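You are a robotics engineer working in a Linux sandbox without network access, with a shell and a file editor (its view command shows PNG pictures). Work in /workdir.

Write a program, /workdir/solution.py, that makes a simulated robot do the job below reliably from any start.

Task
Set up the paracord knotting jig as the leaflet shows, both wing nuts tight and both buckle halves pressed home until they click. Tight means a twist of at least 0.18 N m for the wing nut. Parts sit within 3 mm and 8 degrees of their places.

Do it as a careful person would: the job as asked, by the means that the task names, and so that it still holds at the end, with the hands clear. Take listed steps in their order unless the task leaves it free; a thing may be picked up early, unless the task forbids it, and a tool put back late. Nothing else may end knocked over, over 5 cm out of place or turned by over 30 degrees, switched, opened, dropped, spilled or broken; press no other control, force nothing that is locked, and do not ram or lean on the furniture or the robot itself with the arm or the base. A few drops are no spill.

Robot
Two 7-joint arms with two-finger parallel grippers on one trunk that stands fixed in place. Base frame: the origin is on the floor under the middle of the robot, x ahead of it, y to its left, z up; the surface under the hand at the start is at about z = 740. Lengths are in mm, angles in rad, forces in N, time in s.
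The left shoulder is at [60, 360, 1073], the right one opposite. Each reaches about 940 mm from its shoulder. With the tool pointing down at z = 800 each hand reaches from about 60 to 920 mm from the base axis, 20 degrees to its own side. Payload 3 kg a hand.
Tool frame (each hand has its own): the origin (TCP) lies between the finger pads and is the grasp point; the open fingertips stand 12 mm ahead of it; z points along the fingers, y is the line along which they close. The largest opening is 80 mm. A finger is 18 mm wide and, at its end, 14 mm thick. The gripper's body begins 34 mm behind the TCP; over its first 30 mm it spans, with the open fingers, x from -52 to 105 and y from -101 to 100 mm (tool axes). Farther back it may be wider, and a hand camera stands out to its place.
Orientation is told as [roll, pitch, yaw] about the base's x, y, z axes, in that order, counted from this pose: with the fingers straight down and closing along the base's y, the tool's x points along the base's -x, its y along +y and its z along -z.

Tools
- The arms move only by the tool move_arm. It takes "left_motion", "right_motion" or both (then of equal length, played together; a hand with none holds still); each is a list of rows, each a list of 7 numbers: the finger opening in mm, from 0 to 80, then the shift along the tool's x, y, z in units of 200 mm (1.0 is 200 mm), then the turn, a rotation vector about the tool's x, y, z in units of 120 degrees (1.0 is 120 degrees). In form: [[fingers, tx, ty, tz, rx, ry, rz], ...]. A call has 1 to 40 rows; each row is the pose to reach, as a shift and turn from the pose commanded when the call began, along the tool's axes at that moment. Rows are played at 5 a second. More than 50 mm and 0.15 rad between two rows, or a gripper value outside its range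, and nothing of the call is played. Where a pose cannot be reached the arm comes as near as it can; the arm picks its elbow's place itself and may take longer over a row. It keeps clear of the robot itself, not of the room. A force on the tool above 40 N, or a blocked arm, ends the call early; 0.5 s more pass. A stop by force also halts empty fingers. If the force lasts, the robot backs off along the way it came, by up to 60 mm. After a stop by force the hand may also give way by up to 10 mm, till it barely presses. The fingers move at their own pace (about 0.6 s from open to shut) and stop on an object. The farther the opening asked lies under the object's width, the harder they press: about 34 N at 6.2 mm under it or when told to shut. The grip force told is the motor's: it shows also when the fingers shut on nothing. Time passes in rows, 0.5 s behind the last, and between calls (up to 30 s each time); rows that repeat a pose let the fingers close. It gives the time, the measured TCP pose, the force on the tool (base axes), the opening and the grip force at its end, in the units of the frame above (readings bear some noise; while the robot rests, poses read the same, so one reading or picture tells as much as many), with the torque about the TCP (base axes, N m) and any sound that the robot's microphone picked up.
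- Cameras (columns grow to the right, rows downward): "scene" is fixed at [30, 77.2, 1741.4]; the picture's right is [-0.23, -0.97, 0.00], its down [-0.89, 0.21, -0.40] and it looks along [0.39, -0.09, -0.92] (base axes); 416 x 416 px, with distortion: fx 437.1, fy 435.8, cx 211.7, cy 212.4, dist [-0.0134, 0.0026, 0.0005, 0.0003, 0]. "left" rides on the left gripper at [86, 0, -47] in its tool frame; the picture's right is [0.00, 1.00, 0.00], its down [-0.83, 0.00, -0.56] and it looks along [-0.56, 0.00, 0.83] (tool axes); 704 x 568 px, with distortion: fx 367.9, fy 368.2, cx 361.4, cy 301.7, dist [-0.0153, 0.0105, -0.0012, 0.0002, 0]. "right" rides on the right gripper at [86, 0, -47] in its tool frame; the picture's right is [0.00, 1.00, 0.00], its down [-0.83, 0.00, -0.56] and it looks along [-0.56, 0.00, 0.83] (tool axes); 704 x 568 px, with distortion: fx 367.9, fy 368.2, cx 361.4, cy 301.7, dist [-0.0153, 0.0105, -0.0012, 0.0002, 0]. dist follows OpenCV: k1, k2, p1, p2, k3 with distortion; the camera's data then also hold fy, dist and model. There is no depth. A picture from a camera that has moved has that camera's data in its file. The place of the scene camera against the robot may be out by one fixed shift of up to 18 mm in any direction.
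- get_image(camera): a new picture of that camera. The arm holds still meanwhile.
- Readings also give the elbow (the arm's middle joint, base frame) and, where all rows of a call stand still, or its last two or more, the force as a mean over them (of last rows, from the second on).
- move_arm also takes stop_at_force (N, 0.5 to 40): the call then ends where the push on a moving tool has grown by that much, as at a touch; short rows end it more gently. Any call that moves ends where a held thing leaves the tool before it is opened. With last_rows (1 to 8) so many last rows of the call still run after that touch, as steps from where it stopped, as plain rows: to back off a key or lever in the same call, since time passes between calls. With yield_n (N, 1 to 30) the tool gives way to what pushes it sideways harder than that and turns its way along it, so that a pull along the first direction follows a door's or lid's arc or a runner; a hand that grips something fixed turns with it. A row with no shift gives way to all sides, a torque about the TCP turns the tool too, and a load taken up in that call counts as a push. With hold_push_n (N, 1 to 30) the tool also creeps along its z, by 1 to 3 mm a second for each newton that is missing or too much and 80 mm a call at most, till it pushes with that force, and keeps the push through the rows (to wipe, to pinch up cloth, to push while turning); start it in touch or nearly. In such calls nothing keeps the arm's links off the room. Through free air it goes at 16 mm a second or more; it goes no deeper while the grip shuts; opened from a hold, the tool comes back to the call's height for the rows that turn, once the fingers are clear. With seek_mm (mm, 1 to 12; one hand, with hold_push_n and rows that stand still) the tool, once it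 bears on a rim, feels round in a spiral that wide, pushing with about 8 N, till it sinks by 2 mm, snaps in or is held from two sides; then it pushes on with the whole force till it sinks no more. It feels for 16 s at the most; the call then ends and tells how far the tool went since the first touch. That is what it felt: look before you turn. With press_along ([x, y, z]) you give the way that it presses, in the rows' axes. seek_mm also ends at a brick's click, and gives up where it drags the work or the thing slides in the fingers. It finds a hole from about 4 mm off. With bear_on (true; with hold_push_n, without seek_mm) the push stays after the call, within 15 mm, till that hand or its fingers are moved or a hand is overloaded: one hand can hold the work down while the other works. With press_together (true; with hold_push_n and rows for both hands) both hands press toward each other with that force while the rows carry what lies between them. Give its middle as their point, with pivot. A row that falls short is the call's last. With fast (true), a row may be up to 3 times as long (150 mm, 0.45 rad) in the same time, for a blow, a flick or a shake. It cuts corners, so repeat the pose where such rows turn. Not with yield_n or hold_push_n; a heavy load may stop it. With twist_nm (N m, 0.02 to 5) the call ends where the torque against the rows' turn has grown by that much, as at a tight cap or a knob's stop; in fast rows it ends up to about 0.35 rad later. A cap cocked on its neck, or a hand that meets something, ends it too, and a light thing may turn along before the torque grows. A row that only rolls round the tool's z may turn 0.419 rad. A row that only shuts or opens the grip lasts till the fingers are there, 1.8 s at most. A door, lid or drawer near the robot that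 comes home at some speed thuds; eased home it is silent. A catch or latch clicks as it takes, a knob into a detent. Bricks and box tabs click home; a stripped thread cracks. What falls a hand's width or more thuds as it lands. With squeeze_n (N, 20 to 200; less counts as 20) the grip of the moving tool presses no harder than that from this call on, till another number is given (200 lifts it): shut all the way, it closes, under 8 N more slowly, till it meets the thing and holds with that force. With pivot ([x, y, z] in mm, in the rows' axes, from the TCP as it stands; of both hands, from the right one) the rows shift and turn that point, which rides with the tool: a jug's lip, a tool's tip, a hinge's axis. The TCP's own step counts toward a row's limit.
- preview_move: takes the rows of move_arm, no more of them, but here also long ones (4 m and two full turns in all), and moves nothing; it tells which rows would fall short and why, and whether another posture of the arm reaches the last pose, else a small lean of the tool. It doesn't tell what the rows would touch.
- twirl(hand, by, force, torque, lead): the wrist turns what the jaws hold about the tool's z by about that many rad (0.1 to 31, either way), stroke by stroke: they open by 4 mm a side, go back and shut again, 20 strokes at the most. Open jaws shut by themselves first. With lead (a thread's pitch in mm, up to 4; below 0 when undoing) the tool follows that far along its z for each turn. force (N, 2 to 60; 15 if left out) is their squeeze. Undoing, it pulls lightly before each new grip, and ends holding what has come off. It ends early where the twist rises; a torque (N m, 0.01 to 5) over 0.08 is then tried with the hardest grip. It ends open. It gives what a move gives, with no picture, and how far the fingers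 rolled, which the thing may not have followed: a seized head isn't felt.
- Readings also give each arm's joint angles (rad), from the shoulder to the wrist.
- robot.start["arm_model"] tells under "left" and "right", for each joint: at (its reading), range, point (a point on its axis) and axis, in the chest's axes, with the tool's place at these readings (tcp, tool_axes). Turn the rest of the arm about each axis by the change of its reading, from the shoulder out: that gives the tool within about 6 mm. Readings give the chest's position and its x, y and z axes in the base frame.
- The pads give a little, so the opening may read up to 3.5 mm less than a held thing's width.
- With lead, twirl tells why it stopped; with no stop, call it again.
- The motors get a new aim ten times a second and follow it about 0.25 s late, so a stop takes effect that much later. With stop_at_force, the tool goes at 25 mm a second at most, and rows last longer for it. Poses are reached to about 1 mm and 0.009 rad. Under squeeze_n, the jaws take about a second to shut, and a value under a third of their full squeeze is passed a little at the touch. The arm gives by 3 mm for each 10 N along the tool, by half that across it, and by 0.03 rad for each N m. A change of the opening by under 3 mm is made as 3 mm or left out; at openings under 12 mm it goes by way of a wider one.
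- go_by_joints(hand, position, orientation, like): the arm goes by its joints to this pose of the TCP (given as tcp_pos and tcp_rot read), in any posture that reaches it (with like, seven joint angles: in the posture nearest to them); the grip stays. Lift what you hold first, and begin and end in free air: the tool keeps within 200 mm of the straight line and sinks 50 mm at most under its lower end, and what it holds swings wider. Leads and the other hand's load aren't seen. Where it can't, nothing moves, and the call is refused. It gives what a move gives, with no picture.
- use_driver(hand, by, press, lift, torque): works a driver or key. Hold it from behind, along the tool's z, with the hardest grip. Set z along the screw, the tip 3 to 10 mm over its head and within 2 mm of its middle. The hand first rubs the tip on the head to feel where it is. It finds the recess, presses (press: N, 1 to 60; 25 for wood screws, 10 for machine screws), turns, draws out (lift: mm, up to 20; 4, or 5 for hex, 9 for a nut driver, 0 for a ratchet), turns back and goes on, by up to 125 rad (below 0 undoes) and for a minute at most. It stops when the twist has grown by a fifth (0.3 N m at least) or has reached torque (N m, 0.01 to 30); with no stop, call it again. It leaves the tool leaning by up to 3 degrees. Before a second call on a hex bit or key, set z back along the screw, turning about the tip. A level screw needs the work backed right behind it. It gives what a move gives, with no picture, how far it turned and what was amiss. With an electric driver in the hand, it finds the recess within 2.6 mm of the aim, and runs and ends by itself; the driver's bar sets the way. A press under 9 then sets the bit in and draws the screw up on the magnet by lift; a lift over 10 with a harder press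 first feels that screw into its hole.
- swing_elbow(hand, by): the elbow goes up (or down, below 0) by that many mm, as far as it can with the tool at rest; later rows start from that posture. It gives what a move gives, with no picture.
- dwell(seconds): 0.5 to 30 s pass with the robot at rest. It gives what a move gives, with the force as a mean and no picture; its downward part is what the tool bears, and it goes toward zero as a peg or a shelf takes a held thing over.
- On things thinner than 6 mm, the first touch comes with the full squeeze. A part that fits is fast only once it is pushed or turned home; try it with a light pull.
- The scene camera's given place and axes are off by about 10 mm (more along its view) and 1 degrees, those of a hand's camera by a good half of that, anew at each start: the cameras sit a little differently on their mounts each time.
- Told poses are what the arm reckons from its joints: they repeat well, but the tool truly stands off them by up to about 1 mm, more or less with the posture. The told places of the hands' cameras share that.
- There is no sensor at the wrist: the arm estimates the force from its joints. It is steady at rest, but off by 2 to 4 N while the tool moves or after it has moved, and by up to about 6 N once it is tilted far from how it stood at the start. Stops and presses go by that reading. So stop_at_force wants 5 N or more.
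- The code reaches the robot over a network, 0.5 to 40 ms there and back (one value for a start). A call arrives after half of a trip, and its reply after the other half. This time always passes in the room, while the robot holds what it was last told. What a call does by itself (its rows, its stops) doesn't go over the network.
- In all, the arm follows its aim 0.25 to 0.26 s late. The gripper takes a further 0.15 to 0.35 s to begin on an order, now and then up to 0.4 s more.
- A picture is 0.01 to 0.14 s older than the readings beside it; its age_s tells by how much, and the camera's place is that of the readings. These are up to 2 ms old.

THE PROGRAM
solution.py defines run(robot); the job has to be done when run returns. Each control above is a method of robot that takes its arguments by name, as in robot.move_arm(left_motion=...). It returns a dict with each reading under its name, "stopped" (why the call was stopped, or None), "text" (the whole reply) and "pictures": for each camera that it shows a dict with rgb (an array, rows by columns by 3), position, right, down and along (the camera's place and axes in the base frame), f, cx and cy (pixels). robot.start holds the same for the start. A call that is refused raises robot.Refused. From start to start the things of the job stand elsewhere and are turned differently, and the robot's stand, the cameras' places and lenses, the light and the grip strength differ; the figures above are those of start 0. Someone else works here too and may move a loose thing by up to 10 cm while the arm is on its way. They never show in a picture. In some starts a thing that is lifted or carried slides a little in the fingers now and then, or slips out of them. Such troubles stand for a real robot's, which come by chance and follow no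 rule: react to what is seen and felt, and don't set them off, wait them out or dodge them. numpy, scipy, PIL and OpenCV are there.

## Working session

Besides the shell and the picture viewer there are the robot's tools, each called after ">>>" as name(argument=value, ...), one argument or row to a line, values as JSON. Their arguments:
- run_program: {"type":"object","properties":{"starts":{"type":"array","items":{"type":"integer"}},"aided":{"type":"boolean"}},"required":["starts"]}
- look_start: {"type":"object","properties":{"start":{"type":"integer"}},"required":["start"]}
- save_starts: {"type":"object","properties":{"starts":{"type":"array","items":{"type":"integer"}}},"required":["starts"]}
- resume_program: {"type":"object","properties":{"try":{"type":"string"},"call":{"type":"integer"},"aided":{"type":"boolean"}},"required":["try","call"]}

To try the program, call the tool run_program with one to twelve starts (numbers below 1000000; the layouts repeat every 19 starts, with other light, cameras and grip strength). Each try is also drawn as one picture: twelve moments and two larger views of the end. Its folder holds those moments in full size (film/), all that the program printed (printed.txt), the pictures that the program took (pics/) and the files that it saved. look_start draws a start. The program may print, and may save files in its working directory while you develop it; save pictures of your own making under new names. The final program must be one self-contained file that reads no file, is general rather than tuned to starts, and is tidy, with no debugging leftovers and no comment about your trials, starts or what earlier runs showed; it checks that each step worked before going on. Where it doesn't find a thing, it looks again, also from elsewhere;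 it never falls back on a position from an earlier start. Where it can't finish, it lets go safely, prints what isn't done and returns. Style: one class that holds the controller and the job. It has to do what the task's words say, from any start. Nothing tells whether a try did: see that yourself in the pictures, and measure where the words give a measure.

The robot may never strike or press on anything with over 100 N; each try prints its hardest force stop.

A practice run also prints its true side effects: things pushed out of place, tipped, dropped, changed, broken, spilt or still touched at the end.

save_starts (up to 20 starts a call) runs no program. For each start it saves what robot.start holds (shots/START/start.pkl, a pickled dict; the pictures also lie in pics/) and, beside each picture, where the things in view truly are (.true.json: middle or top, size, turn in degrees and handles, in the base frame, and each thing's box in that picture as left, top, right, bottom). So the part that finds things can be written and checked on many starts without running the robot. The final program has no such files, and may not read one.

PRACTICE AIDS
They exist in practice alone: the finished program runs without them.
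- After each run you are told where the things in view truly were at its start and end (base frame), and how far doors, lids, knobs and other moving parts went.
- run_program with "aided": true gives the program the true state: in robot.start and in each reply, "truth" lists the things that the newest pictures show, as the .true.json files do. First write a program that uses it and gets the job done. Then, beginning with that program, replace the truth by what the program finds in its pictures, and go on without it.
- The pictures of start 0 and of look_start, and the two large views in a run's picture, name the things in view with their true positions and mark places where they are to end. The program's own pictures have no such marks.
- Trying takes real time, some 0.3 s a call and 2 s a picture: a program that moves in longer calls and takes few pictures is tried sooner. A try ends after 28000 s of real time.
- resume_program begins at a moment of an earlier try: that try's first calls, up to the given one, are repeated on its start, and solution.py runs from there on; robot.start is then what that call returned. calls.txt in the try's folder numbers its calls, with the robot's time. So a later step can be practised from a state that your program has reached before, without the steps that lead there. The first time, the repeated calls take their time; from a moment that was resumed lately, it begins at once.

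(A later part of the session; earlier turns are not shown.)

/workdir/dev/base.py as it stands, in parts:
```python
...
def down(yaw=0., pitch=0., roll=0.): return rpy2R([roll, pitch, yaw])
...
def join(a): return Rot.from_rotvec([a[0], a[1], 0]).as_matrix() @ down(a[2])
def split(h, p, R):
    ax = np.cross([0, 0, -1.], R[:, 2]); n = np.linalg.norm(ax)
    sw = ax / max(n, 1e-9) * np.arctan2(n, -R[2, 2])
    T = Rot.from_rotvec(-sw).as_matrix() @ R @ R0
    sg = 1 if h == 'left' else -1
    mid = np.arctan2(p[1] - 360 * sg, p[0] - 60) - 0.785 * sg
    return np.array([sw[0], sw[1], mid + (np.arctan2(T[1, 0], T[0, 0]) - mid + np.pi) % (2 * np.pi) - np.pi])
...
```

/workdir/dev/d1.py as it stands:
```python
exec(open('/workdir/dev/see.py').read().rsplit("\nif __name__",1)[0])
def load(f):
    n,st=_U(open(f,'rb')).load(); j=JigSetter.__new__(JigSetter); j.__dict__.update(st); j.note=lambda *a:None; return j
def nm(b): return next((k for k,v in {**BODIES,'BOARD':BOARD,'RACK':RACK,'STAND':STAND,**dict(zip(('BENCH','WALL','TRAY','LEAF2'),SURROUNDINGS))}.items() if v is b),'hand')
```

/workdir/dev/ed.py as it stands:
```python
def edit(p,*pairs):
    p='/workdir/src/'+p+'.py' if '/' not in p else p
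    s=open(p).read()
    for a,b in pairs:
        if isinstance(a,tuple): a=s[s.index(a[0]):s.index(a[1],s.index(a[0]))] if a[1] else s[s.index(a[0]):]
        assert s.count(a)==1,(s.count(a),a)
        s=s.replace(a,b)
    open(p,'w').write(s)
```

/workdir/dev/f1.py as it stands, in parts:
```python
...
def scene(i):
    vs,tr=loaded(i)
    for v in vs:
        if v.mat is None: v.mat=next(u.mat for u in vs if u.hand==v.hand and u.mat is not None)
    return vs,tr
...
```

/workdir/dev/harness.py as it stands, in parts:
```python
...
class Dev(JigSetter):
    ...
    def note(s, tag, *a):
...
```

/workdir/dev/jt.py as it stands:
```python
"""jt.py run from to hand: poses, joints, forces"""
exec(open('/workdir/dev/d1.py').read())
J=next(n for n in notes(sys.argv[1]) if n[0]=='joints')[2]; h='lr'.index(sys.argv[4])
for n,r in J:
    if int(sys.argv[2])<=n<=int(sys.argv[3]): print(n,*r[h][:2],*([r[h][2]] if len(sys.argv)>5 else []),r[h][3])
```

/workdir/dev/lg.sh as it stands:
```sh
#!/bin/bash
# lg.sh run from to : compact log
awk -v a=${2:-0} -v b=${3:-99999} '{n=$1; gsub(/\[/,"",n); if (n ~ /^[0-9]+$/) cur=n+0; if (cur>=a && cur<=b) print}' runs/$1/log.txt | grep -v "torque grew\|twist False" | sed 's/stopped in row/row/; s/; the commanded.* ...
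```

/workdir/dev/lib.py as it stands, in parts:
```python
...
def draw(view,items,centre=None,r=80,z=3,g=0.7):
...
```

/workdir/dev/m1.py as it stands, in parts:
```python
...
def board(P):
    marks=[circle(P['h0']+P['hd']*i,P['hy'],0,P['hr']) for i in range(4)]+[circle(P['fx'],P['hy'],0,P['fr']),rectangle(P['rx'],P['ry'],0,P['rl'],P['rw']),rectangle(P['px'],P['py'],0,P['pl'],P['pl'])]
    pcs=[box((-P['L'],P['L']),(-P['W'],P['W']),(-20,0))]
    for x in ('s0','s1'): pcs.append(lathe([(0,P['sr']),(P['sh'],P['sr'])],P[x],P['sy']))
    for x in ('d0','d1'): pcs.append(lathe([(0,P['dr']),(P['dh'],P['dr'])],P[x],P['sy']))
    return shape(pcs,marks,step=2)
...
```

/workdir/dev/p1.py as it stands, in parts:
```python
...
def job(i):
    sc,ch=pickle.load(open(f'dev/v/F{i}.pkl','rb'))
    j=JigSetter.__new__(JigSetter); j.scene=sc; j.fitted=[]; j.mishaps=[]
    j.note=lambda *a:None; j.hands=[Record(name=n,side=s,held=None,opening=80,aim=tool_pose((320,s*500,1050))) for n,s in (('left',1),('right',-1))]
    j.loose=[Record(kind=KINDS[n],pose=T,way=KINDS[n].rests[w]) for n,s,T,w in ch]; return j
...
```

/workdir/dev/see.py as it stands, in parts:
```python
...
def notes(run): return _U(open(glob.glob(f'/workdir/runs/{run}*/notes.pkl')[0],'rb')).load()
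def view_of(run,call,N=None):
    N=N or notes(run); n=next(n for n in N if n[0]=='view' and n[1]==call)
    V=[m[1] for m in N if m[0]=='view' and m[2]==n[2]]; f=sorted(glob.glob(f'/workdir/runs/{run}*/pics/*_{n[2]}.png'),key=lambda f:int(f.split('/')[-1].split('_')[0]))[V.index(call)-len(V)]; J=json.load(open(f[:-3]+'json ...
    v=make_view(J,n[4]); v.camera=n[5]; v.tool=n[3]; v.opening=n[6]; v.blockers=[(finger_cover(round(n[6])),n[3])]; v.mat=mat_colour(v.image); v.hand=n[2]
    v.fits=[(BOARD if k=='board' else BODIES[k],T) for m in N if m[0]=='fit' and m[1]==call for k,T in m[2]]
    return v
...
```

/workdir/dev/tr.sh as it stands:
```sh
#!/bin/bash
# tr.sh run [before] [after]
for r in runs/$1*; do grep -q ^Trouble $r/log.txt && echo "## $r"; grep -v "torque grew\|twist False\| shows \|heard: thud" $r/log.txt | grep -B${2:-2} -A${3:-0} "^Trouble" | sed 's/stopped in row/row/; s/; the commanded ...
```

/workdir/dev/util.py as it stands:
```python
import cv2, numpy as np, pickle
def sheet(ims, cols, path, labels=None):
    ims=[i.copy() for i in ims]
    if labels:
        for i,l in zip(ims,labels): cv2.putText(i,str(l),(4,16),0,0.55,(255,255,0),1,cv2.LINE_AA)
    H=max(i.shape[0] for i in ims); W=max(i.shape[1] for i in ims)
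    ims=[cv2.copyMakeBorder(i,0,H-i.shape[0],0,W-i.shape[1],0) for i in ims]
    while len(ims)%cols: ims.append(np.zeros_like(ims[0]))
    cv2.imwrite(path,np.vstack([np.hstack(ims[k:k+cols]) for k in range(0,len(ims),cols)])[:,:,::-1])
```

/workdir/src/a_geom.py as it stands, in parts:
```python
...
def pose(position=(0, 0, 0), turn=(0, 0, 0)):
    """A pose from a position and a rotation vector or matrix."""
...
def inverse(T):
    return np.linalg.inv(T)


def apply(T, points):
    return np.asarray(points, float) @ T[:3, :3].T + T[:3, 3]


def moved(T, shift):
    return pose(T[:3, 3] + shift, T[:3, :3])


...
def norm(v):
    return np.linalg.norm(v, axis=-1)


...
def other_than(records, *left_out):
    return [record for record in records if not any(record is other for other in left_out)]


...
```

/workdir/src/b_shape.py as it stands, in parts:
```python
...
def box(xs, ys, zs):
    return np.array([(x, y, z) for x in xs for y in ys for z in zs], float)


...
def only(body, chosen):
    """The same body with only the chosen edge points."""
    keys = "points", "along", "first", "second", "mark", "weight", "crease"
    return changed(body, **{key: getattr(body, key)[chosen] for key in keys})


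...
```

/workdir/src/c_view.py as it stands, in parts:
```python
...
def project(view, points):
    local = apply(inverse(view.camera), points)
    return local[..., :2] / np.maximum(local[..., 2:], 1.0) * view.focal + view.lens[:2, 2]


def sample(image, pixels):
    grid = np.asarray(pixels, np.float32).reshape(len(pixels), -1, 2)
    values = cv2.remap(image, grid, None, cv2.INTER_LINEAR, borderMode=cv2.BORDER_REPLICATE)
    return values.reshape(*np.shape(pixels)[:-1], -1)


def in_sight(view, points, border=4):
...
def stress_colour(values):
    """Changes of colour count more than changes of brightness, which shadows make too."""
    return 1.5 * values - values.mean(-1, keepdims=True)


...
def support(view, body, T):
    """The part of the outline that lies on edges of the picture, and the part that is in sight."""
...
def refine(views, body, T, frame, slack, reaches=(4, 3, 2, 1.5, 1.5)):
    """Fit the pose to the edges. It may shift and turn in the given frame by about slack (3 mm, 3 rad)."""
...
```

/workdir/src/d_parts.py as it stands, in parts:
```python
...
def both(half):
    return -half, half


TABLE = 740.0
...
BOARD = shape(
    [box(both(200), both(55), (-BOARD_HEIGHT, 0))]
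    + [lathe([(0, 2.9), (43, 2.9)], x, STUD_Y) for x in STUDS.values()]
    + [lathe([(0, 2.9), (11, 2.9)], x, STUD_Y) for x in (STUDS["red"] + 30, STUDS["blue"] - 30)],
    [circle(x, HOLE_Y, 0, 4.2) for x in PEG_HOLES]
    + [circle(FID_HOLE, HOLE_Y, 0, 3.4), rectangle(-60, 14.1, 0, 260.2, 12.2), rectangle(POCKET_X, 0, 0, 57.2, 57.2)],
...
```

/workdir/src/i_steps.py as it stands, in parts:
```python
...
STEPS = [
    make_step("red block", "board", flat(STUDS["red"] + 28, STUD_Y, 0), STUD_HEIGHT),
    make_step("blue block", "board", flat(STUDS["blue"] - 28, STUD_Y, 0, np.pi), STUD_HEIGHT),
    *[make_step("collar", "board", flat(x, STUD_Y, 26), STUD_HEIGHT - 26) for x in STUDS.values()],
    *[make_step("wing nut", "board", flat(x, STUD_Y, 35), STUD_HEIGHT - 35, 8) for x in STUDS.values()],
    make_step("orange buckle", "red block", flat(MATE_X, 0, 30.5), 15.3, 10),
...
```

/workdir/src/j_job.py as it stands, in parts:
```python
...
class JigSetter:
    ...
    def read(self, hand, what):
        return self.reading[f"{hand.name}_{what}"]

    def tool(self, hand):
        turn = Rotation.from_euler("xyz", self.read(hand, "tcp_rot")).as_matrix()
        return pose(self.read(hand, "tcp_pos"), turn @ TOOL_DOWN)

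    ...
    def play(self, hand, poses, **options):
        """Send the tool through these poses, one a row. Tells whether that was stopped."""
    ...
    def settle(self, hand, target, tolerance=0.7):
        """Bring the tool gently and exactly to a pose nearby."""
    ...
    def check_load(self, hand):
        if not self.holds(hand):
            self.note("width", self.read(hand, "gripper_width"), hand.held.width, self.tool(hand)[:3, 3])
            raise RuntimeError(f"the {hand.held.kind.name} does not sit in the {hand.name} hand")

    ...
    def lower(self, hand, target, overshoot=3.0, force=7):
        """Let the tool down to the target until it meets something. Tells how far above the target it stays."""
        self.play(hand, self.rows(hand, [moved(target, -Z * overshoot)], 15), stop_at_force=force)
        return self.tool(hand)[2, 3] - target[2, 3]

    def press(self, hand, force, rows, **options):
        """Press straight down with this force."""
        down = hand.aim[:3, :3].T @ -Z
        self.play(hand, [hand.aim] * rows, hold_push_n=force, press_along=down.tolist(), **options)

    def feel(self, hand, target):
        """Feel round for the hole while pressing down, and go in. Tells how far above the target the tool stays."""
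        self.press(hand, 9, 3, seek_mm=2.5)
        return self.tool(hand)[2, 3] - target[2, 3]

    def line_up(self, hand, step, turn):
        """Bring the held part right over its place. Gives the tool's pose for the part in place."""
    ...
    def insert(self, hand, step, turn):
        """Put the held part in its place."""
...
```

```bash
cd /workdir; cat dev/see.py dev/pics.py | head -70; dev/lg.sh 035_start33 630 668 200; python dev/pics.py 035_start33:674 035_start33:795 035_start33:975
```

```text
"""see.py run call[:x,y,r] ... : pictures of a run (turned upright), with the fitted outlines"""
exec(open('/workdir/dev/lib.py').read()); CFG={}
exec(open('/workdir/dev/harness.py').read())
def notes(run): return _U(open(glob.glob(f'/workdir/runs/{run}*/notes.pkl')[0],'rb')).load()
def view_of(run,call,N=None):
    N=N or notes(run); n=next(n for n in N if n[0]=='view' and n[1]==call)
    V=[m[1] for m in N if m[0]=='view' and m[2]==n[2]]; f=sorted(glob.glob(f'/workdir/runs/{run}*/pics/*_{n[2]}.png'),key=lambda f:int(f.split('/')[-1].split('_')[0]))[V.index(call)-len(V)]; J=json.load(open(f[:-3]+'json')); J['rgb']=cv2.imread(f)[:,:,::-1]
    v=make_view(J,n[4]); v.camera=n[5]; v.tool=n[3]; v.opening=n[6]; v.blockers=[(finger_cover(round(n[6])),n[3])]; v.mat=mat_colour(v.image); v.hand=n[2]
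    v.fits=[(BOARD if k=='board' else BODIES[k],T) for m in N if m[0]=='fit' and m[1]==call for k,T in m[2]]
    return v
if __name__=='__main__':
    run=sys.argv[1]; N=notes(run); ims=[]
    for a in sys.argv[2:]:
        c,*z=a.split(':'); raw=c.endswith('r'); v=view_of(run,int(c.rstrip('r')),N); it=[] if raw else v.fits
        if z:
            d,r=map(float,z[0].split(',')); im=draw(v,it,apply(v.tool,(0,0,d)),r=r,z=250/r)
        else: im=draw(v,it,None,z=1)
        cv2.putText(im,a,(3,14),0,0.5,(255,255,0)); ims.append(im)
    sheet(ims,min(len(ims),4 if ims[0].shape[1]<600 else 3),'/workdir/dev/v/a.png')
"""pics.py run:call[:depth,radius] ... nearest view at or before the call"""
exec(open('/workdir/dev/d1.py').read())
ims=[]
for a in sys.argv[1:]:
    run,c,*z=a.split(':'); N=notes(run); c=max(n[1] for n in N if n[0]=='view' and n[1]<=int(c)); v=view_of(run,c,N)
    d,r=map(float,z[0].split(',')) if z else (0,0)
    im=draw(v,v.fits,apply(v.tool,(0,0,d)),r=r,z=200/r) if z else cv2.resize(draw(v,v.fits,None,z=1),(496,400)); im=np.ascontiguousarray(im)
    cv2.putText(im,f'{run} {c}',(3,14),0,0.5,(255,255,0)); ims.append(im)
sheet(ims,min(len(ims),4),'/workdir/dev/v/a.png')
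 634 1210.2 load 0.65 [-0.01 -0.02 12.7 ] [0.1 -0.2 0. ] 0.0
 638 1216.8 lower -0.18 [-0.23 -0.46 0.18]
 642 1219.9 shows 0.67 0.88 [0.5 0.1 0.1] [0.2 -0.1 -0. ]
 642 1219.9 == 17 peg
 642 1219.9 plan peg [553. 231. 740.] left cost 5.14 lean 0.18 yaw -1.57
 654 1244.9 load 0.67 [-0.05 -0.11 0.43] [0.1 -0.2 -0. ] 0.3
 654 1244.9 base 0.66 [-0.08 -2.11 -1.29] [0. 0. -0.]
 658 1251.5 lower 15.49 [-3.7 -0.44 -15.08]
 [659 move_arm] the left went: [2.8, -1.2, -3.2]
 659 1268.3 feel 12.19 [-5.99 -1.19 -11.32]
 [660 move_arm] the left went: [-2.0, -0.9, -0.2]
 660 1285.0 feel 12.09 [-4.02 -2.33 -11.57]
 664 1288.0 load 0.42 [-8.72 0.25 2.33] [-0. 4.1 -0. ] 9.8
 664 1288.0 base 0.69 [-0.19 -2.08 -1.23] [0. 0. -0.]
 668 1294.9 lower 12.21 [-3.38 -0.26 -11.75]
```

View /workdir/dev/v/a.png

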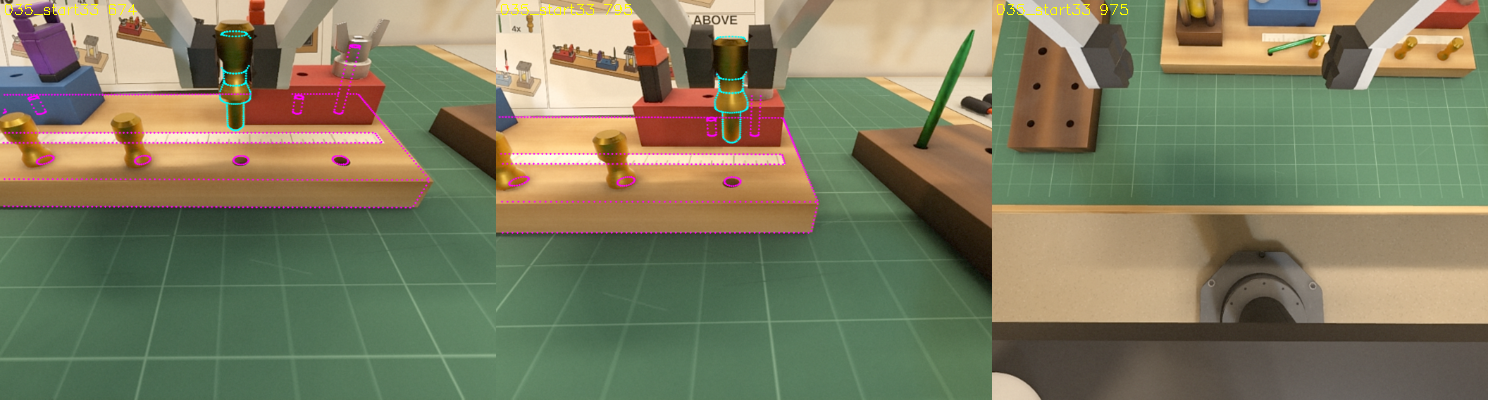

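```bash
cd /workdir; cat dev/lib.py | head -40; cat > dev/t20.py <<'EOF'
exec(open('/workdir/dev/d1.py').read())
run,call=sys.argv[1],int(sys.argv[2])
v=view_of(run,call); T=v.fits[-1][1]
st=STEPS[int(sys.argv[3])]
body=only(BOARD, norm(BOARD.points - st.place[:3, 3]) < 85)
v.blockers+= [v.fits[0]]
print(T[:3,3], v.camera[:3,3])
T0=T.copy(); T0[2,3]=float(sys.argv[4])
f0=refine([v],body,T0,T0@pose(st.place[:3,3]),[2,2,0,0,0,0.002],(8,6,4,3,2,1.5))
print((inverse(T@st.place)@f0@st.place)[:3,3],support(v,body,T),support(v,body,f0))
ims=[draw(v,[(body,U)],apply(T,st.place[:3,3]+(0,0,14)),r=170,z=2.2) for U in (T,f0)]
sheet(ims,2,'/workdir/dev/v/a.png')
EOF
python - <<'EOF'
exec(open('/workdir/dev/d1.py').read().split("if __name__")[0])
N=notes('035_start33')
for n in N:
    if n[0]=='fitted' and n[1]>600: print(n[1],n[3][:3,3])
EOF
python dev/t20.py 035_start33 795 18 760.3
```

```text
import sys,glob,pickle,json,time
sys.path.insert(0,'/workdir/dev')
from util import sheet
for _f in sorted(glob.glob('/workdir/src/[a-z]_*.py')): exec(compile(open(_f).read(),_f,'exec'))
np.set_printoptions(precision=2,suppress=True,linewidth=170)
def data(i): return pickle.load(open(glob.glob(f'/workdir/runs/00[789]_start{i}/log.pkl')[0],'rb'))
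def tool_of(r,h): return pose(r[h+'_tcp_pos'],Rotation.from_euler('xyz',r[h+'_tcp_rot']).as_matrix()@TOOL_DOWN)
def u8(im,g=0.7): return (255*(np.clip(im,0,255)/255.)**g).astype(np.uint8)
def draw(view,items,centre=None,r=80,z=3,g=0.7):
    if centre is None: c=np.array([352,284]); x0,y0,w,h=0,0,704,568
    else:
        c=project(view,np.array(centre,float)); x0,y0,w,h=int(c[0]-r),int(c[1]-r),2*r,2*r
    M=np.array([[z,0,-x0*z],[0,z,-y0*z]],float)
    im=cv2.warpAffine(u8(view.image,g),M,(int(w*z),int(h*z)),flags=cv2.INTER_CUBIC)
    for k,(b,T) in enumerate(items):
        l=outline(view,b,T)
        if l is None: continue
        for p in l.pixels: cv2.circle(im,tuple((((p-[x0,y0])*z)*8).round().astype(int)),6,[(0,255,255),(255,0,255),(255,255,0)][k%3],-1,cv2.LINE_AA,3)
    return np.ascontiguousarray(im[::-1,::-1])
def top_view(view, frame, half, scale):
    xs, ys = (np.arange(-h, h + scale / 2, scale) for h in half)
    points = apply(frame, np.dstack([*np.meshgrid(xs, ys), np.zeros((len(ys), len(xs)))]))
    return sample(view.image, project(view, points)), points
def ortho(view,F,half,sc=0.15,tick=5,g=0.6):
    im,_=top_view(view,F,half,sc); im=np.ascontiguousarray(u8(im,g)[::-1]); ov=im.copy()
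    for ax in (0,1):
        for t in range(-int(half[ax]//tick)*tick,int(half[ax])+1,tick):
            c=(255,255,0) if t==0 else (0,255,255)
            if ax==0: p=int(round((t+half[0])/sc)); cv2.line(ov,(p,0),(p,9999),c,1); cv2.putText(im,str(t),(p-8,im.shape[0]-3),0,0.33,(255,255,255)) if t%(2*tick)==0 else 0
            else: p=int(round((half[1]-t)/sc)); cv2.line(ov,(0,p),(9999,p),c,1); cv2.putText(im,str(t),(0,p+3),0,0.33,(255,255,255)) if t%(2*tick)==0 else 0
    return cv2.addWeighted(im,0.8,ov,0.2,0)
from scipy.spatial import cKDTree
def icp(P,free,build,reaches=(4,3,2,1.5,1.5),prior={},quiet=False):
    """build(P)->list of (view,body,T); generic parameter fit (dev only)."""
    P=dict(P); P0=dict(P)
    for reach in reaches:
        items=build(P); meas=[]
        for v,b,T in items:
            l=outline(v,b,T)
            if l is None: meas.append(None); continue
[546.95  -5.88 758.8 ] [ 394.49 -164.59  833.55]
[0.77 3.25 1.5 ] (np.float64(0.5164122033387761), np.float64(0.9478377359029728)) (np.float64(0.4981123596052212), np.float64(0.9478680200457126))Traceback (most recent call last):
  File "<stdin>", line 1, in <module>
  File "<string>", line 1
    exec(open('/workdir/dev/see.py').read().rsplit("\n
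                                                   ^
SyntaxError: unterminated string literal (detected at line 1)
```

View /workdir/dev/v/a.png

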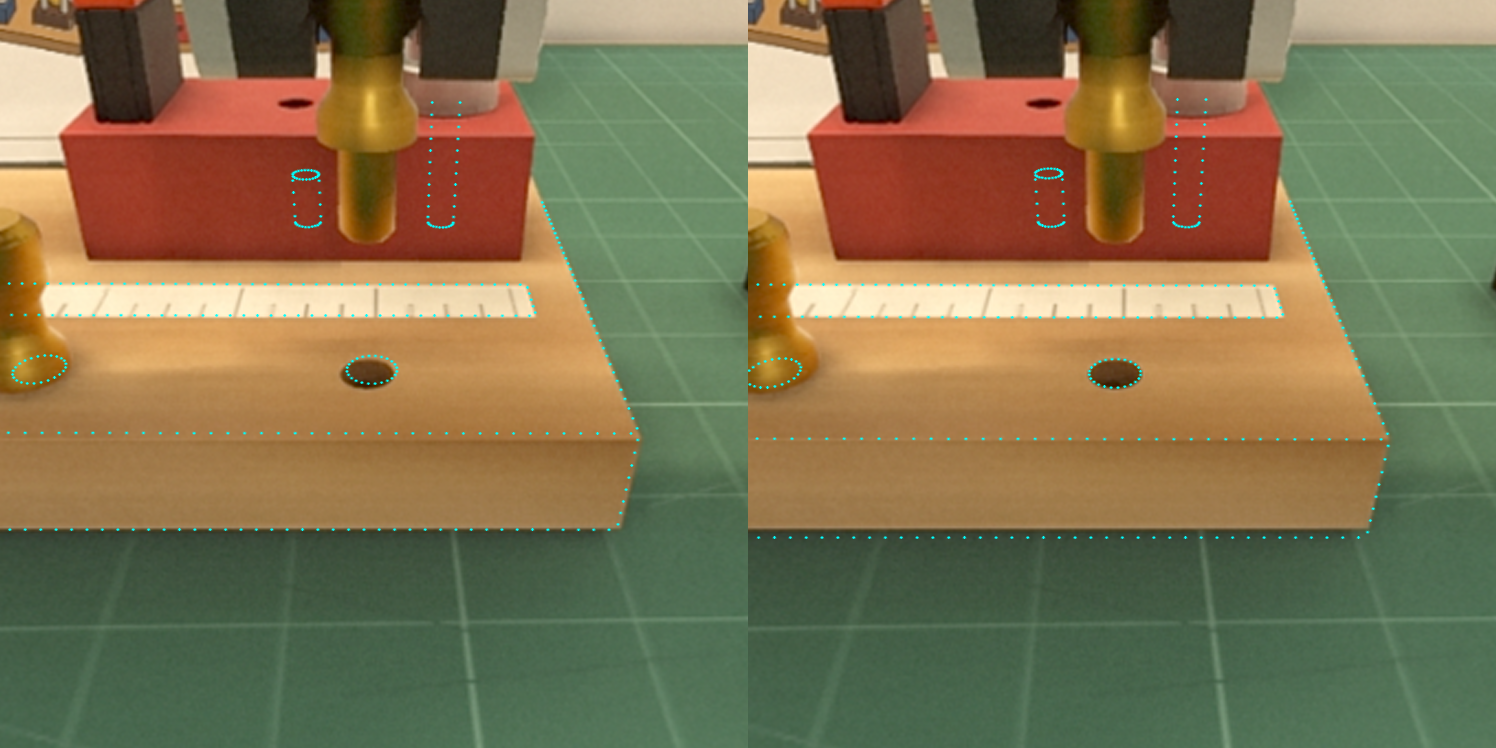

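```bash
cd /workdir; cat > dev/t21.py <<'EOF'
exec(open('/workdir/dev/d1.py').read())
top=only(BOARD,BOARD.points[:,2]>-0.1)
for run in sys.argv[1:]:
    N=notes(run); F=[n for n in N if n[0]=='fitted']; out=[]
    for n in F[::2]:
        v=view_of(run,n[1],N); B=n[3].copy()
        v.blockers+=[(s.kind.body,B@p) for s,p in n[4]]
        B=refine([v],top,B,B,[2,2,0.1,0,0,0.01])
        eye=apply(inverse(B),v.camera[:3,3]); 
        if abs(eye[1])<90: continue
        y=55*np.sign(eye[1]); xs=np.clip(eye[0]+np.arange(-60,61,2.),-195,195); zs=np.arange(-24,-13,0.1)
        P=apply(B,np.array([[(x,y,z) for x in xs] for z in zs])); ok=in_sight(v,P[50])
        if ok.sum()<10: continue
        prof=np.log(sample(v.image,project(v,P))[:,ok].mean(1)+8); g=norm(stress_colour(prof[4:]-prof[:-4]))
        out.append((round(zs[2+g.argmax()],1),round(np.degrees(np.arctan2(eye[2]+20,abs(eye[1])-55)))))
    print(run,' '.join(f'{a}@{b}' for a,b in out))
EOF
python dev/t21.py 035_start33 035_start31 035_start19 033_start15
```

```text
035_start33 -20.3@75 -21.0@79 -18.9@50
035_start31 -19.2@73 -19.6@74 -19.4@78
035_start19 -19.1@77
033_start15 -19.7@77
```

```bash
cd /workdir; cat > dev/t21.py <<'EOF'
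exec(open('/workdir/dev/d1.py').read())
top=only(BOARD,BOARD.points[:,2]>-0.1)
for run in sys.argv[1:]:
    N=notes(run); F=[n for n in N if n[0]=='fitted']; out=[]
    for m in [m for m in N if m[0]=='view']:
        n=min(F,key=lambda n:abs(n[1]-m[1])); B=n[3].copy()
        eye=apply(inverse(B),m[5][:3,3]); el=np.degrees(np.arctan2(eye[2]+20,abs(eye[1])-55))
        if el>58 or norm(eye[1:])>230 or abs(eye[0])>220: continue
        v=view_of(run,m[1],N)
        v.blockers+=[(s.kind.body,B@p) for s,p in n[4]]
        B=refine([v],top,B,B,[2,2,0.1,0,0,0.01])
        if support(v,top,B)[0]<0.55: continue
        y=55*np.sign(eye[1]); xs=np.clip(eye[0]+np.arange(-60,61,2.),-195,195); zs=np.arange(-24,-13,0.1)
        P=apply(B,np.array([[(x,y,z) for x in xs] for z in zs])); ok=in_sight(v,P[50])
        if ok.sum()<10: continue
        prof=np.log(sample(v.image,project(v,P))[:,ok].mean(1)+8); g=norm(stress_colour(prof[4:]-prof[:-4]))
        out.append((round(zs[2+g.argmax()],1),round(el)))
    print(run,' '.join(f'{a}@{b}' for a,b in out))
EOF
python dev/t21.py 035_start33 035_start31 035_start19 033_start15 033_start16 033_start6
```

```text
035_start33 -18.4@48 -18.0@51 -18.5@46 -18.5@46 -18.6@57 -18.6@52 -18.6@51 -18.7@47 -19.0@52 -18.7@55 -18.3@46 -18.9@50
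035_start31 
035_start19 -18.0@49 -18.3@49 -18.1@46
033_start15 -18.3@49 -19.0@33 -18.5@57
033_start16 -18.2@49 -18.0@46
033_start6 -18.4@49 -18.5@44
```

```bash
cd /workdir; sed -i 's/\[box(both(200), both(55), (-BOARD_HEIGHT, 0))\]/[box(both(200), both(55), (-18.4, 0))]/' src/d_parts.py; python - <<'EOF'
import re,glob
for f in sorted(glob.glob('/workdir/runs/0[23]*/log.txt')):
    kind=None; out=[]; tp=0
    L=open(f).read().splitlines()
    for i,l in enumerate(L):
        m=re.match(r'\s*(\d+)\s+([\d.]+) plan (\D+) \[',l)
        if m: kind=m[3]; c0=int(m[1])
        m=re.match(r'\s*\[(\d+) move_arm\].*row (\d+).*left the tool',l)
        if m: out.append(f'{kind}@+{int(m[1])-c0}r{m[2]}')
        if l.startswith('Trouble') and 'does not sit' in l: out.append(f'{kind}:nosit')
        m=re.match(r'\s*(\d+)\s+([\d.]+) load \S+ \[(.*?)\]',l)
        if m and abs(float(m[3].split()[2]))>4: out.append(f'slide({kind} {float(m[3].split()[2]):.0f})')
    if len(L)>60: print(f.split('/')[3],len(L),' '.join(out))
EOF
dev/tr.sh 035_start31 5 3 | grep -v " place "
```

```text
029_start1 149 
029_start2 94 
029_start3 89 slide(purple buckle 4)
030_start0 96 collar@+13r9
030_start1 181 red block@+9r3 slide(purple buckle -6) peg@+10r8 peg@+11r6 peg@+9r4
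030_start3 163 slide(purple buckle -5)
032_start0 155 purple buckle@+16r9 peg@+56r24
032_start2 152 rod block@+12r17
032_start4 148 
032_start5 147 
032_start7 153 slide(peg 13)
033_start10 177 
033_start15 162 rod:nosit slide(spacer 4)
033_start16 169 fid@+12r30
033_start6 166 blue block@+10r1 wing nut@+11r1 wing nut@+11r1 slide(spacer 6)
033_start8 171 slide(wing nut -4)
033_start9 157 collar@+11r16 collar@+8r2
035_start19 194 rod block@+9r12
035_start20 71 
035_start22 76 
035_start30 167 
035_start31 197 rod@+10r14
035_start32 79 
035_start33 218 slide(peg 13) peg@+14r4 fid@+12r15
035_start36 72 
035_start37 73 
## runs/035_start31
 431 899.3 press 18 True -0.17 [-7.7, 2.1, 16.3]
 432 901.0 unload -0.17 [-1.0, -2.0, 1.0]
 436 904.0 == 7 purple buckle
 436 904.0 plan purple buckle [649. -489. 745.] right cost 2.99 lean 0.00 yaw 2.69
 444 922.7 touch 3.02
Trouble: the fingers met something on the way to the purple buckle
 469 961.6 stock [611. -77.] 2 rod80 spa52 bal60 pur66 peg74 peg70 peg66 peg63 fid80 rod72 rod69 rod69 rod55 MISSING []
 469 961.6 == 7 purple buckle
 559 1135.7 plan rod [569. 228. 745.] right cost 2.36 lean 0.00 yaw 0.79
 571 1157.5 load 0.69 [-0.44 -0.01 0.5 ] [-0.1 -0.2 -0. ] 0.6
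 574 1163.9 lower 0.24 [-0.12 0.06 -0.24]
 578 1166.8 == 11 rod
 578 1166.8 plan rod [619. 225. 745.] right cost 4.17 lean 0.18 yaw 1.05
Trouble: row 14 (right hand): the held thing left the tool
 643 1308.9 load 0.76 [-0.56 0.04 -0.11] [0.1 -0.1 0. ] 0.5
 646 1314.0 lower 18.98 [-0.56 -0.61 -18.98]
 [647 move_arm] the left tool went since the first touch: [0.0, 0.1, -18.3] / row 3 (left hand): it sank and bears again, or is he
 647 1316.8 feel 0.38 [-0.41 -0.67 -0.38]
 651 1320.0 == 13 rod
Trouble: the rod was not found
 676 1364.1 stock [611. -78.] 2 spa51 peg70 peg69 peg66 peg61 fid81 MISSING ['rod']
 676 1364.1 == 13 rod
Trouble: the rod was not found
 701 1425.4 stock [611. -77.] 2 spa71 peg71 peg66 peg65 peg65 fid68 rod45 MISSING []
 701 1425.4 == 13 rod
 701 1425.4 plan rod [621. -25. 765.] right cost 4.22 lean -0.18 yaw 1.59
 704 1459.5 confirm 0.38 [4.02 2.22] True
Trouble: row 8 (right hand): FORCE
 730 1498.3 stock [611. -78.] 2 spa73 peg74 peg70 peg65 peg65 fid81 rod44 MISSING []
 730 1498.3 == 13 rod
 730 1498.3 plan rod [619. -65. 765.] left cost 5.33 lean -0.35 yaw -1.57
 735 1536.8 confirm 0.32 [4.79 2.06] True
Trouble: row 8 (left hand): FORCE
 761 1577.5 stock [611. -77.] 2 spa65 peg69 peg69 peg65 peg64 fid75 rod50 MISSING []
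 761 1577.5 == 13 rod
Trouble: the rod cannot be reached
 786 1641.5 stock [611. -77.] 2 spa51 peg73 peg70 peg65 peg64 fid81 rod50 MISSING []
 786 1641.5 == 13 rod
 786 1641.5 plan rod [620. -7. 765.] right cost 9.38 lean -0.35 yaw 1.59
 789 1674.7 confirm 0.37 [4.9 3.43] True
Trouble: row 8 (right hand): FORCE
 815 1713.1 stock [611. -77.] 2 spa75 peg69 peg67 peg66 peg64 fid77 rod47 MISSING []
 815 1713.1 == 13 rod
 815 1713.1 plan rod [621. -11. 765.] right cost 14.30 lean -0.18 yaw 1.59
 818 1747.2 confirm 0.38 [4.35 5.81] True
Trouble: row 8 (right hand): FORCE
 844 1784.9 stock [611. -77.] 2 spa76 peg76 peg71 peg71 peg65 fid82 rod45 MISSING []
 844 1784.9 == 13 rod
```

```bash
cd /workdir; dev/lg.sh 035_start31 844 900 200; python dev/pics.py 035_start31:704 035_start31:735 035_start31:789 035_start31:848
```

```text
 844 1784.9 place rod 0.0 [0. 0. 0.]
 844 1784.9 stock [611. -77.] 2 spa76 peg76 peg71 peg71 peg65 fid82 rod45 MISSING []
 844 1784.9 == 13 rod
 844 1784.9 plan rod [620. -82. 765.] left cost 8.30 lean -0.18 yaw -1.57
 849 1823.6 confirm 0.09 [4.19 -3.26] True
 849 1823.6 plan rod [623. -29. 760.] right cost 2.63 lean 0.00 yaw -0.00
 854 1837.4 confirm 0.48 [-0.75 1.55] True
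 862 1850.0 load 0.6 [-0.02 -0.01 0.08] [0.7 -0.1 0. ] 0.1
 862 1850.0 base 0.73 [0.57 -0.55 -0.39] [0. 0. -0.1]
 864 1854.9 lower 0.56 [-0.36 0.18 -0.56]
 868 1857.8 shows 0.58 0.78 [0.1 -0.1 0.1] [-0. -0. 0.]
 868 1857.8 == 14 spacer
 868 1857.8 plan spacer [401. -56. 740.] right cost 3.32 lean 0.00 yaw 2.11
 881 1880.3 load 0.82 [-0.43 -0.01 0.05] [-0. 0.1 0. ] 0.4
 884 1886.3 lower 0.13 [-0.6 0.12 -0.13]
 888 1889.4 shows 0.76 0.93 [0.3 1.2 -0.8] [0.2 0.2 -0. ]
 888 1889.4 == 15 peg
 888 1889.4 plan peg [389. 39. 740.] right cost 3.82 lean 0.00 yaw 0.26
```

View /workdir/dev/v/a.png

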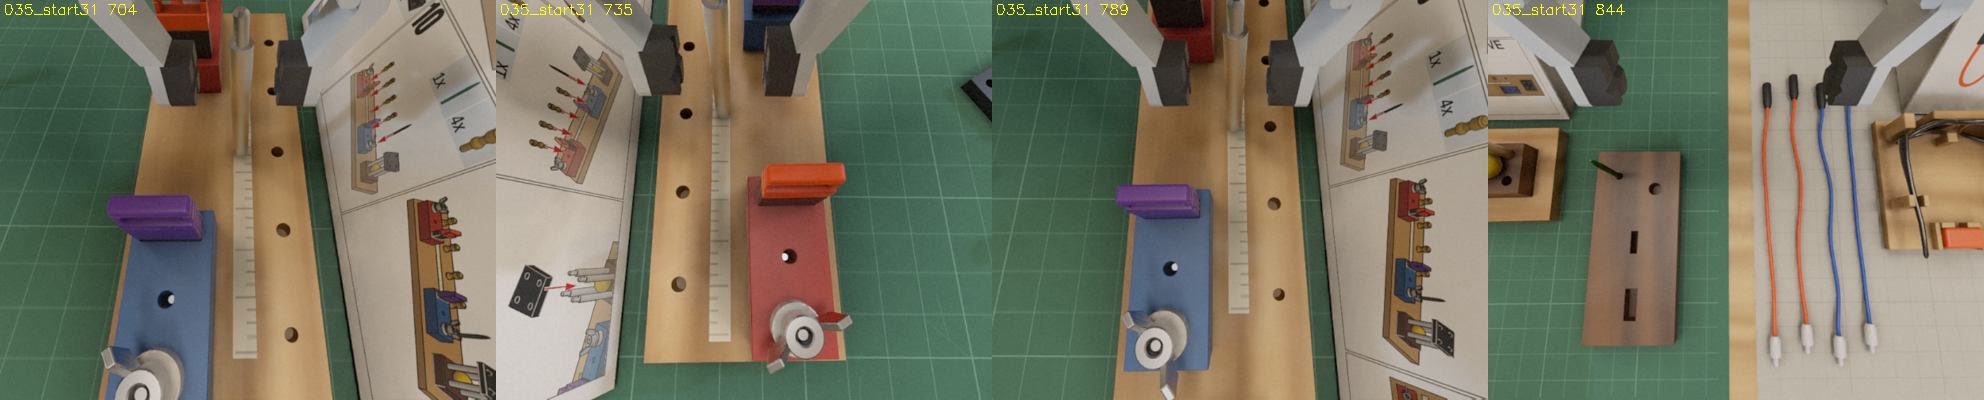

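```bash
cd /workdir; python dev/jt.py 035_start31 586 590 r; python dev/jt.py 035_start31 442 445 r; python dev/jt.py 035_start30 478 481 r; python dev/pics.py 035_start31:443 035_start30:479 035_start31:478
```

```text
586 [618.3, 225.6, 843.0] [-0.002, -0.183, 1.042] [0.5, 0.3, -0.9]
587 [618.5, 225.4, 880.5] [-0.002, -0.183, 1.042] [-0.5, 0.9, 0.1]
588 [623.4, -80.3, 982.8] [-0.002, -0.175, 1.398] [-1.2, 0.6, 1.0]
589 [623.4, -80.3, 982.8] [-0.002, -0.175, 1.398] [-1.1, 0.5, 1.0]
590 [623.4, -80.3, 982.8] [-0.002, -0.175, 1.398] [-1.1, 0.6, 0.9]
442 [647.8, -486.7, 782.4] [0.004, -0.007, 2.686] [0.3, 0.0, -1.6]
443 [648.6, -488.0, 784.0] [-0.002, 0.005, 2.677] [-0.2, 0.4, -2.0]
444 [649.0, -488.1, 756.5] [0.0, 0.005, 2.677] [0.3, -0.6, 0.0]
445 [649.0, -488.1, 756.5] [-0.002, 0.005, 2.677] [0.6, -0.6, 0.3]
478 [579.2, -448.0, 782.8] [0.0, 0.007, 2.508] [0.5, 0.1, 0.8]
479 [579.4, -447.9, 783.7] [-0.002, -0.002, 2.508] [1.5, -0.1, -0.4]
480 [579.3, -448.6, 756.5] [0.0, -0.002, 2.508] [1.3, -0.1, 1.5]
481 [579.2, -448.7, 756.5] [-0.002, -0.002, 2.508] [1.5, -0.1, 0.9]
```

View /workdir/dev/v/a.png

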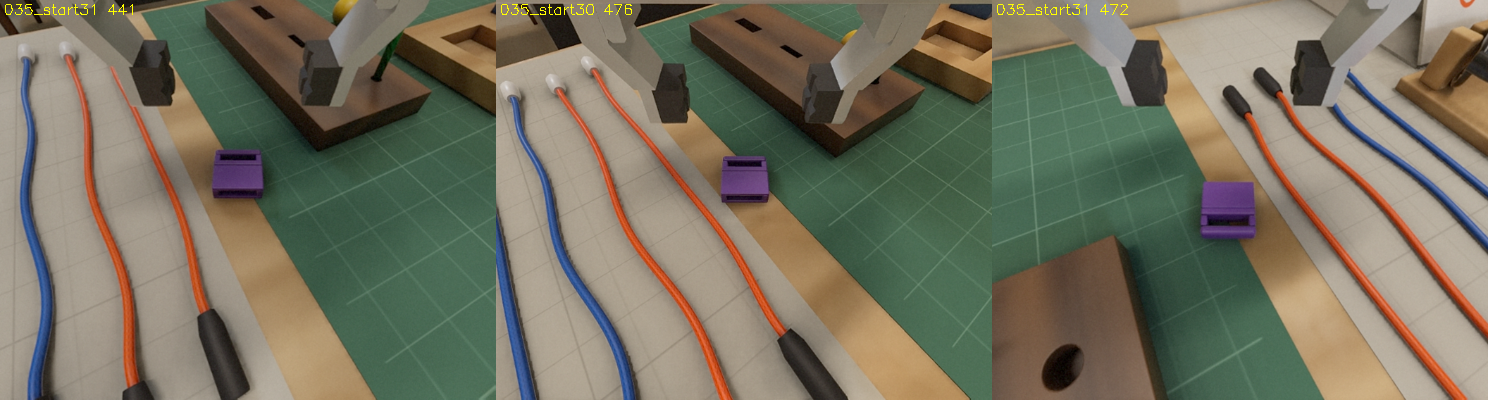

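```bash
cd /workdir; cat > dev/st2.py <<'EOF'
import sys,re,glob,collections,numpy as np
S=collections.defaultdict(list)
for f in sorted(sum((glob.glob(f'/workdir/runs/{a}*/log.txt') for a in sys.argv[1:]),[])):
    kind=None; cur=None
    for l in open(f):
        m=re.match(r'\s*\d+\s+[\d.]+ == \d+ (.*)',l)
        if m: kind=m[1]
        m=re.match(r'\s*\d+\s+[\d.]+ (lower|feel|push) (\S+) \[(.*)\]',l)
        if m:
            if m[1]=='lower': cur=[]; S[kind].append(cur)
            cur.append([float(m[2]),*map(float,m[3].split())])
np.set_printoptions(precision=2,suppress=True,linewidth=200)
for k,v in S.items():
    ok=np.array([c[0][1:3] for c in v if len(c)==1]); 
    print(k,'ok',len(ok),ok.mean(0),ok.std(0),'| missed:',' '.join('%.0f(%.1f,%.1f>%.1f,%.1f)'%(c[0][0],*c[0][1:3],*c[1][1:3]) for c in v if len(c)>1 and k in('collar','rod block','red block')))
EOF
python dev/st2.py 032 033 035
```

```text
red block ok 12 [-0.22 -0.04] [0.38 0.25] | missed: 30(-0.7,-0.3>0.9,0.0) 29(0.4,-0.4>2.0,3.9) 30(0.2,-0.1>1.3,-0.4) 31(0.6,-0.5>1.9,1.1) 43(0.5,-0.3>-1.5,-0.8) 30(5.6,-0.0>-0.9,-0.9) 30(0.0,-0.7>0.1,1.8) 30(-0.1,-0.7>0.8,0.1)
blue block ok 17 [-0.02  0.09] [0.36 0.3 ] | missed: 
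collar ok 15 [-0.04  0.04] [0.41 0.28] | missed: 17(-0.0,0.8>0.4,0.7) 18(0.0,0.6>1.1,0.7) 17(0.1,0.1>0.1,0.0) 17(0.2,0.2>1.2,-3.3) 3(-0.2,-0.2>3.0,-1.0) 17(-0.3,0.0>0.8,0.3) 16(-0.7,0.0>0.4,0.1) 17(-0.6,0.1>-0.0,0.1) 18(-3.3,0.3>0.7,-0.2) 17(-0.8,0.3>-0.1,0.5) 17(-0.1,-0.1>0.1,-0.1) 18(-0.5,0.5>0.3,-0.4) 3(0.6,0.3>0.3,1.1) 17(-0.2,-0.5>0.6,0.2) 17(-0.0,-1.0>-0.2,-0.1) 4(-0.1,0.0>1.2,2.3) 17(-0.5,0.7>-0.1,0.4) 16(-0.3,-0.2>0.3,-3.1) 17(-0.6,0.1>0.2,0.1) 17(0.2,0.2>0.8,-0.1) 4(0.5,0.1>3.9,-0.6) 16(0.2,0.1>-0.4,-0.5) 17(-0.4,-0.8>0.1,-0.4) 3(-0.4,-0.0>2.6,-2.7) 3(0.1,0.2>0.4,1.2)
wing nut ok 28 [0.11 0.12] [0.34 0.23] | missed: 
orange buckle ok 13 [-0.11  0.02] [0.26 0.28] | missed: 
purple buckle ok 14 [-0.21  0.01] [0.42 0.18] | missed: 
rod block ok 11 [-0.02 -0.1 ] [0.31 0.37] | missed: 14(-0.1,-0.8>0.0,0.6) 13(-0.2,0.2>-3.0,0.8) 15(-3.6,0.7>-0.4,0.2) 14(-0.3,-0.4>-1.4,0.1) 14(-0.6,-0.6>1.4,-0.0) 14(1.0,-0.2>-2.6,2.4) 13(0.2,0.5>-0.0,0.3)
ball ok 15 [-0.31  0.08] [0.27 0.27] | missed: 
rod ok 58 [-0.06  0.04] [0.3  0.31] | missed: 
spacer ok 15 [-0.67  0.3 ] [0.35 0.36] | missed: 
peg ok 50 [-0.08 -0.07] [0.32 0.33] | missed: 
fid ok 11 [0.33 0.04] [0.35 0.29] | missed: 
```

```bash
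cd /workdir; cat > /tmp/e2.py <<'EOF'
import sys; sys.path.insert(0,'/workdir/dev')
from ed import edit
edit('j_job',
('''Loose parts count as a little higher than they are."""''','''Low parts count as higher, for the finger ends."""'''),
('''        return things + [(part.kind.body, moved(part.pose, Z * 4)) for part in other_than(self.loose, *without)]
''','''        return things + [(part.kind.body, moved(part.pose, Z * 4 * (part.way.size[2] < 25)))
                         for part in other_than(self.loose, *without)]
'''),
('''        self.lower(hand, moved(target, Z * 0.5), overshoot=0)
''','''        ends = apply(put.part.way.pose @ inverse(put.part.pose) @ target, box(both(9), both(put.opening / 2 + 14), [12.4]))
        self.lower(hand, moved(target, Z * max(0.5, 1 - ends[:, 2].min())))
'''),
('''            self.lower(hand, target, overshoot=0)
''','''            self.lower(hand, target)
'''),
(('    def lower(self','    def press('),
'''    def lower(self, hand, target, speed=15):
        """Let the tool down to the target, or until it meets something."""
        return self.play(hand, self.rows(hand, [target], speed), stop_at_force=7)

'''),
(('    def feel(self','    def line_up('),''),
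('''        self.settle(hand, moved(target, Z * (step.entry + 4)), 0.5)
        return target
''','''        return target

    def enter(self, hand, step, target):
        """Let the part gently into the mouth of its place, and on down. One that would tip on a rim is tried further aside."""
        for aside in PROBES[:None if step.kind.name == "rod block" else 1]:
            aim = moved(target, self.scene.board[:3, :2] @ aside)
            self.settle(hand, moved(aim, Z * (step.entry + 3)), 0.5)
            stopped = self.lower(hand, moved(aim, Z * max(step.entry - 5, -3)), 7)
            self.note("mouth", stopped, self.tool(hand)[2, 3] - target[2, 3])
            if not stopped:
                return self.lower(hand, moved(aim, -Z * 3))
'''),
(('            short = self.lower(hand, target)\n','            self.check_load(hand)\n            if short'),
'''            self.enter(hand, step, target)
            short = self.tool(hand)[2, 3] - target[2, 3]
            self.note("lower", short, (inverse(target) @ self.tool(hand))[:3, 3])
            for rows, options in ((9, {}), (3, {"seek_mm": 2.5}), (3, {"seek_mm": 3.5})):
                if short > step.rest:
                    self.press(hand, 9, rows, **options)
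                    short = self.tool(hand)[2, 3] - target[2, 3]
                    self.note("feel", short, (inverse(target) @ self.tool(hand))[:3, 3])
'''),
('''self.lower(hand, moved(hand.aim, Z * (TABLE + 15 - hand.aim[2, 3])))''','''self.lower(hand, moved(hand.aim, Z * (TABLE + 13 - hand.aim[2, 3])))'''),
)
edit('i_steps',('''FELT_HOME =''','''PROBES = 0.8 * np.array([(0, 0), (1, 0), (-1, 0), (0, 1), (0, -1), (1, 1), (-1, -1), (1, -1), (-1, 1)])
FELT_HOME ='''))
EOF
python /tmp/e2.py; sed -i 's/j.mishaps=\[\]/j.mishaps=[]; j.failures=0/' dev/p1.py; export OMP_NUM_THREADS=1 OPENBLAS_NUM_THREADS=1; (python dev/p1.py 0 1 3 11 12 > /tmp/p1a.txt & python dev/p1.py 13 14 17 18 > /tmp/p1b.txt; wait); cat /tmp/p1a.txt /tmp/p1b.txt | cut -c1-260
```

```text
0 red:r blu:r col:l col:r win:l+18>l win:l+18>>r+50>r ora:r+20 pur:r-18(10)>>r rod:r+35(9) bal:r-18 rod:l rod:l rod:l rod:l spa:r peg:r peg:l peg:l-18 peg:l fid:r 43
1 red:l blu:l col:l col:l win:l+35>l win:l+18>>r+35>l ora:r>>r+30 pur:r>>l rod:r bal:r rod:l rod:l rod:l rod:l spa:l peg:l peg:l peg:l-18 peg:l-35 fid:l 38
3 red:l>>r blu:r col:l col:l win:r+35>l win:l+18>>r+18>r ora:r>>r+30 pur:r rod:r bal:r rod:r rod:r rod:r rod:r+18 spa:r peg:r peg:l peg:l-18 peg:l fid:r 36
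11 red:r blu:r col:l col:r win:l+50>l win:l-18>>r+35>r ora:r-35>>r+30 pur:r rod:r bal:r rod:l rod:l rod:l rod:l spa:r peg:l peg:l peg:l-18 peg:l fid:r 31
12 red:l>>l blu:r col:r col:l win:r+35>l win:l+35>>r+35>r ora:r+30 pur:r rod:r bal:r rod:r rod:r+18 rod:l rod:r+18 spa:r peg:r peg:l peg:l-18 peg:l fid:r 34
13 red:r blu:l>>r col:l col:r win:r>>r+18>ln(9) win:r-52>>l+35>l ora:r+30 pur:r rod:l bal:l rod:l rod:l rod:l rod:l spa:r peg:l peg:r peg:r-18 peg:l+18(8) fid:r 57
14 red:l blu:l col:r col:l win:l+35>r win:l>>r+35>l ora:l+30 pur:r>>r rod:l bal:l rod:l rod:l rod:l rod:l spa:l peg:l peg:l peg:l+18 peg:l+35 fid:r 40
17 red:r blu:l col:l col:r win:r>>r+35>l win:l>>ln-52>>r+35>r ora:r-18>>r+30 pur:r rod:r bal:r rod:l rod:l rod:l rod:l spa:r peg:l peg:l peg:l-18 peg:l-35 fid:r 36
18 red:r blu:l col:l col:l win:l+50>r win:r+50>l ora:r>>r+30 pur:r>>l rod:r bal:r rod:l rod:l rod:l rod:l spa:r peg:r peg:l peg:l-35 peg:l fid:r 30
```

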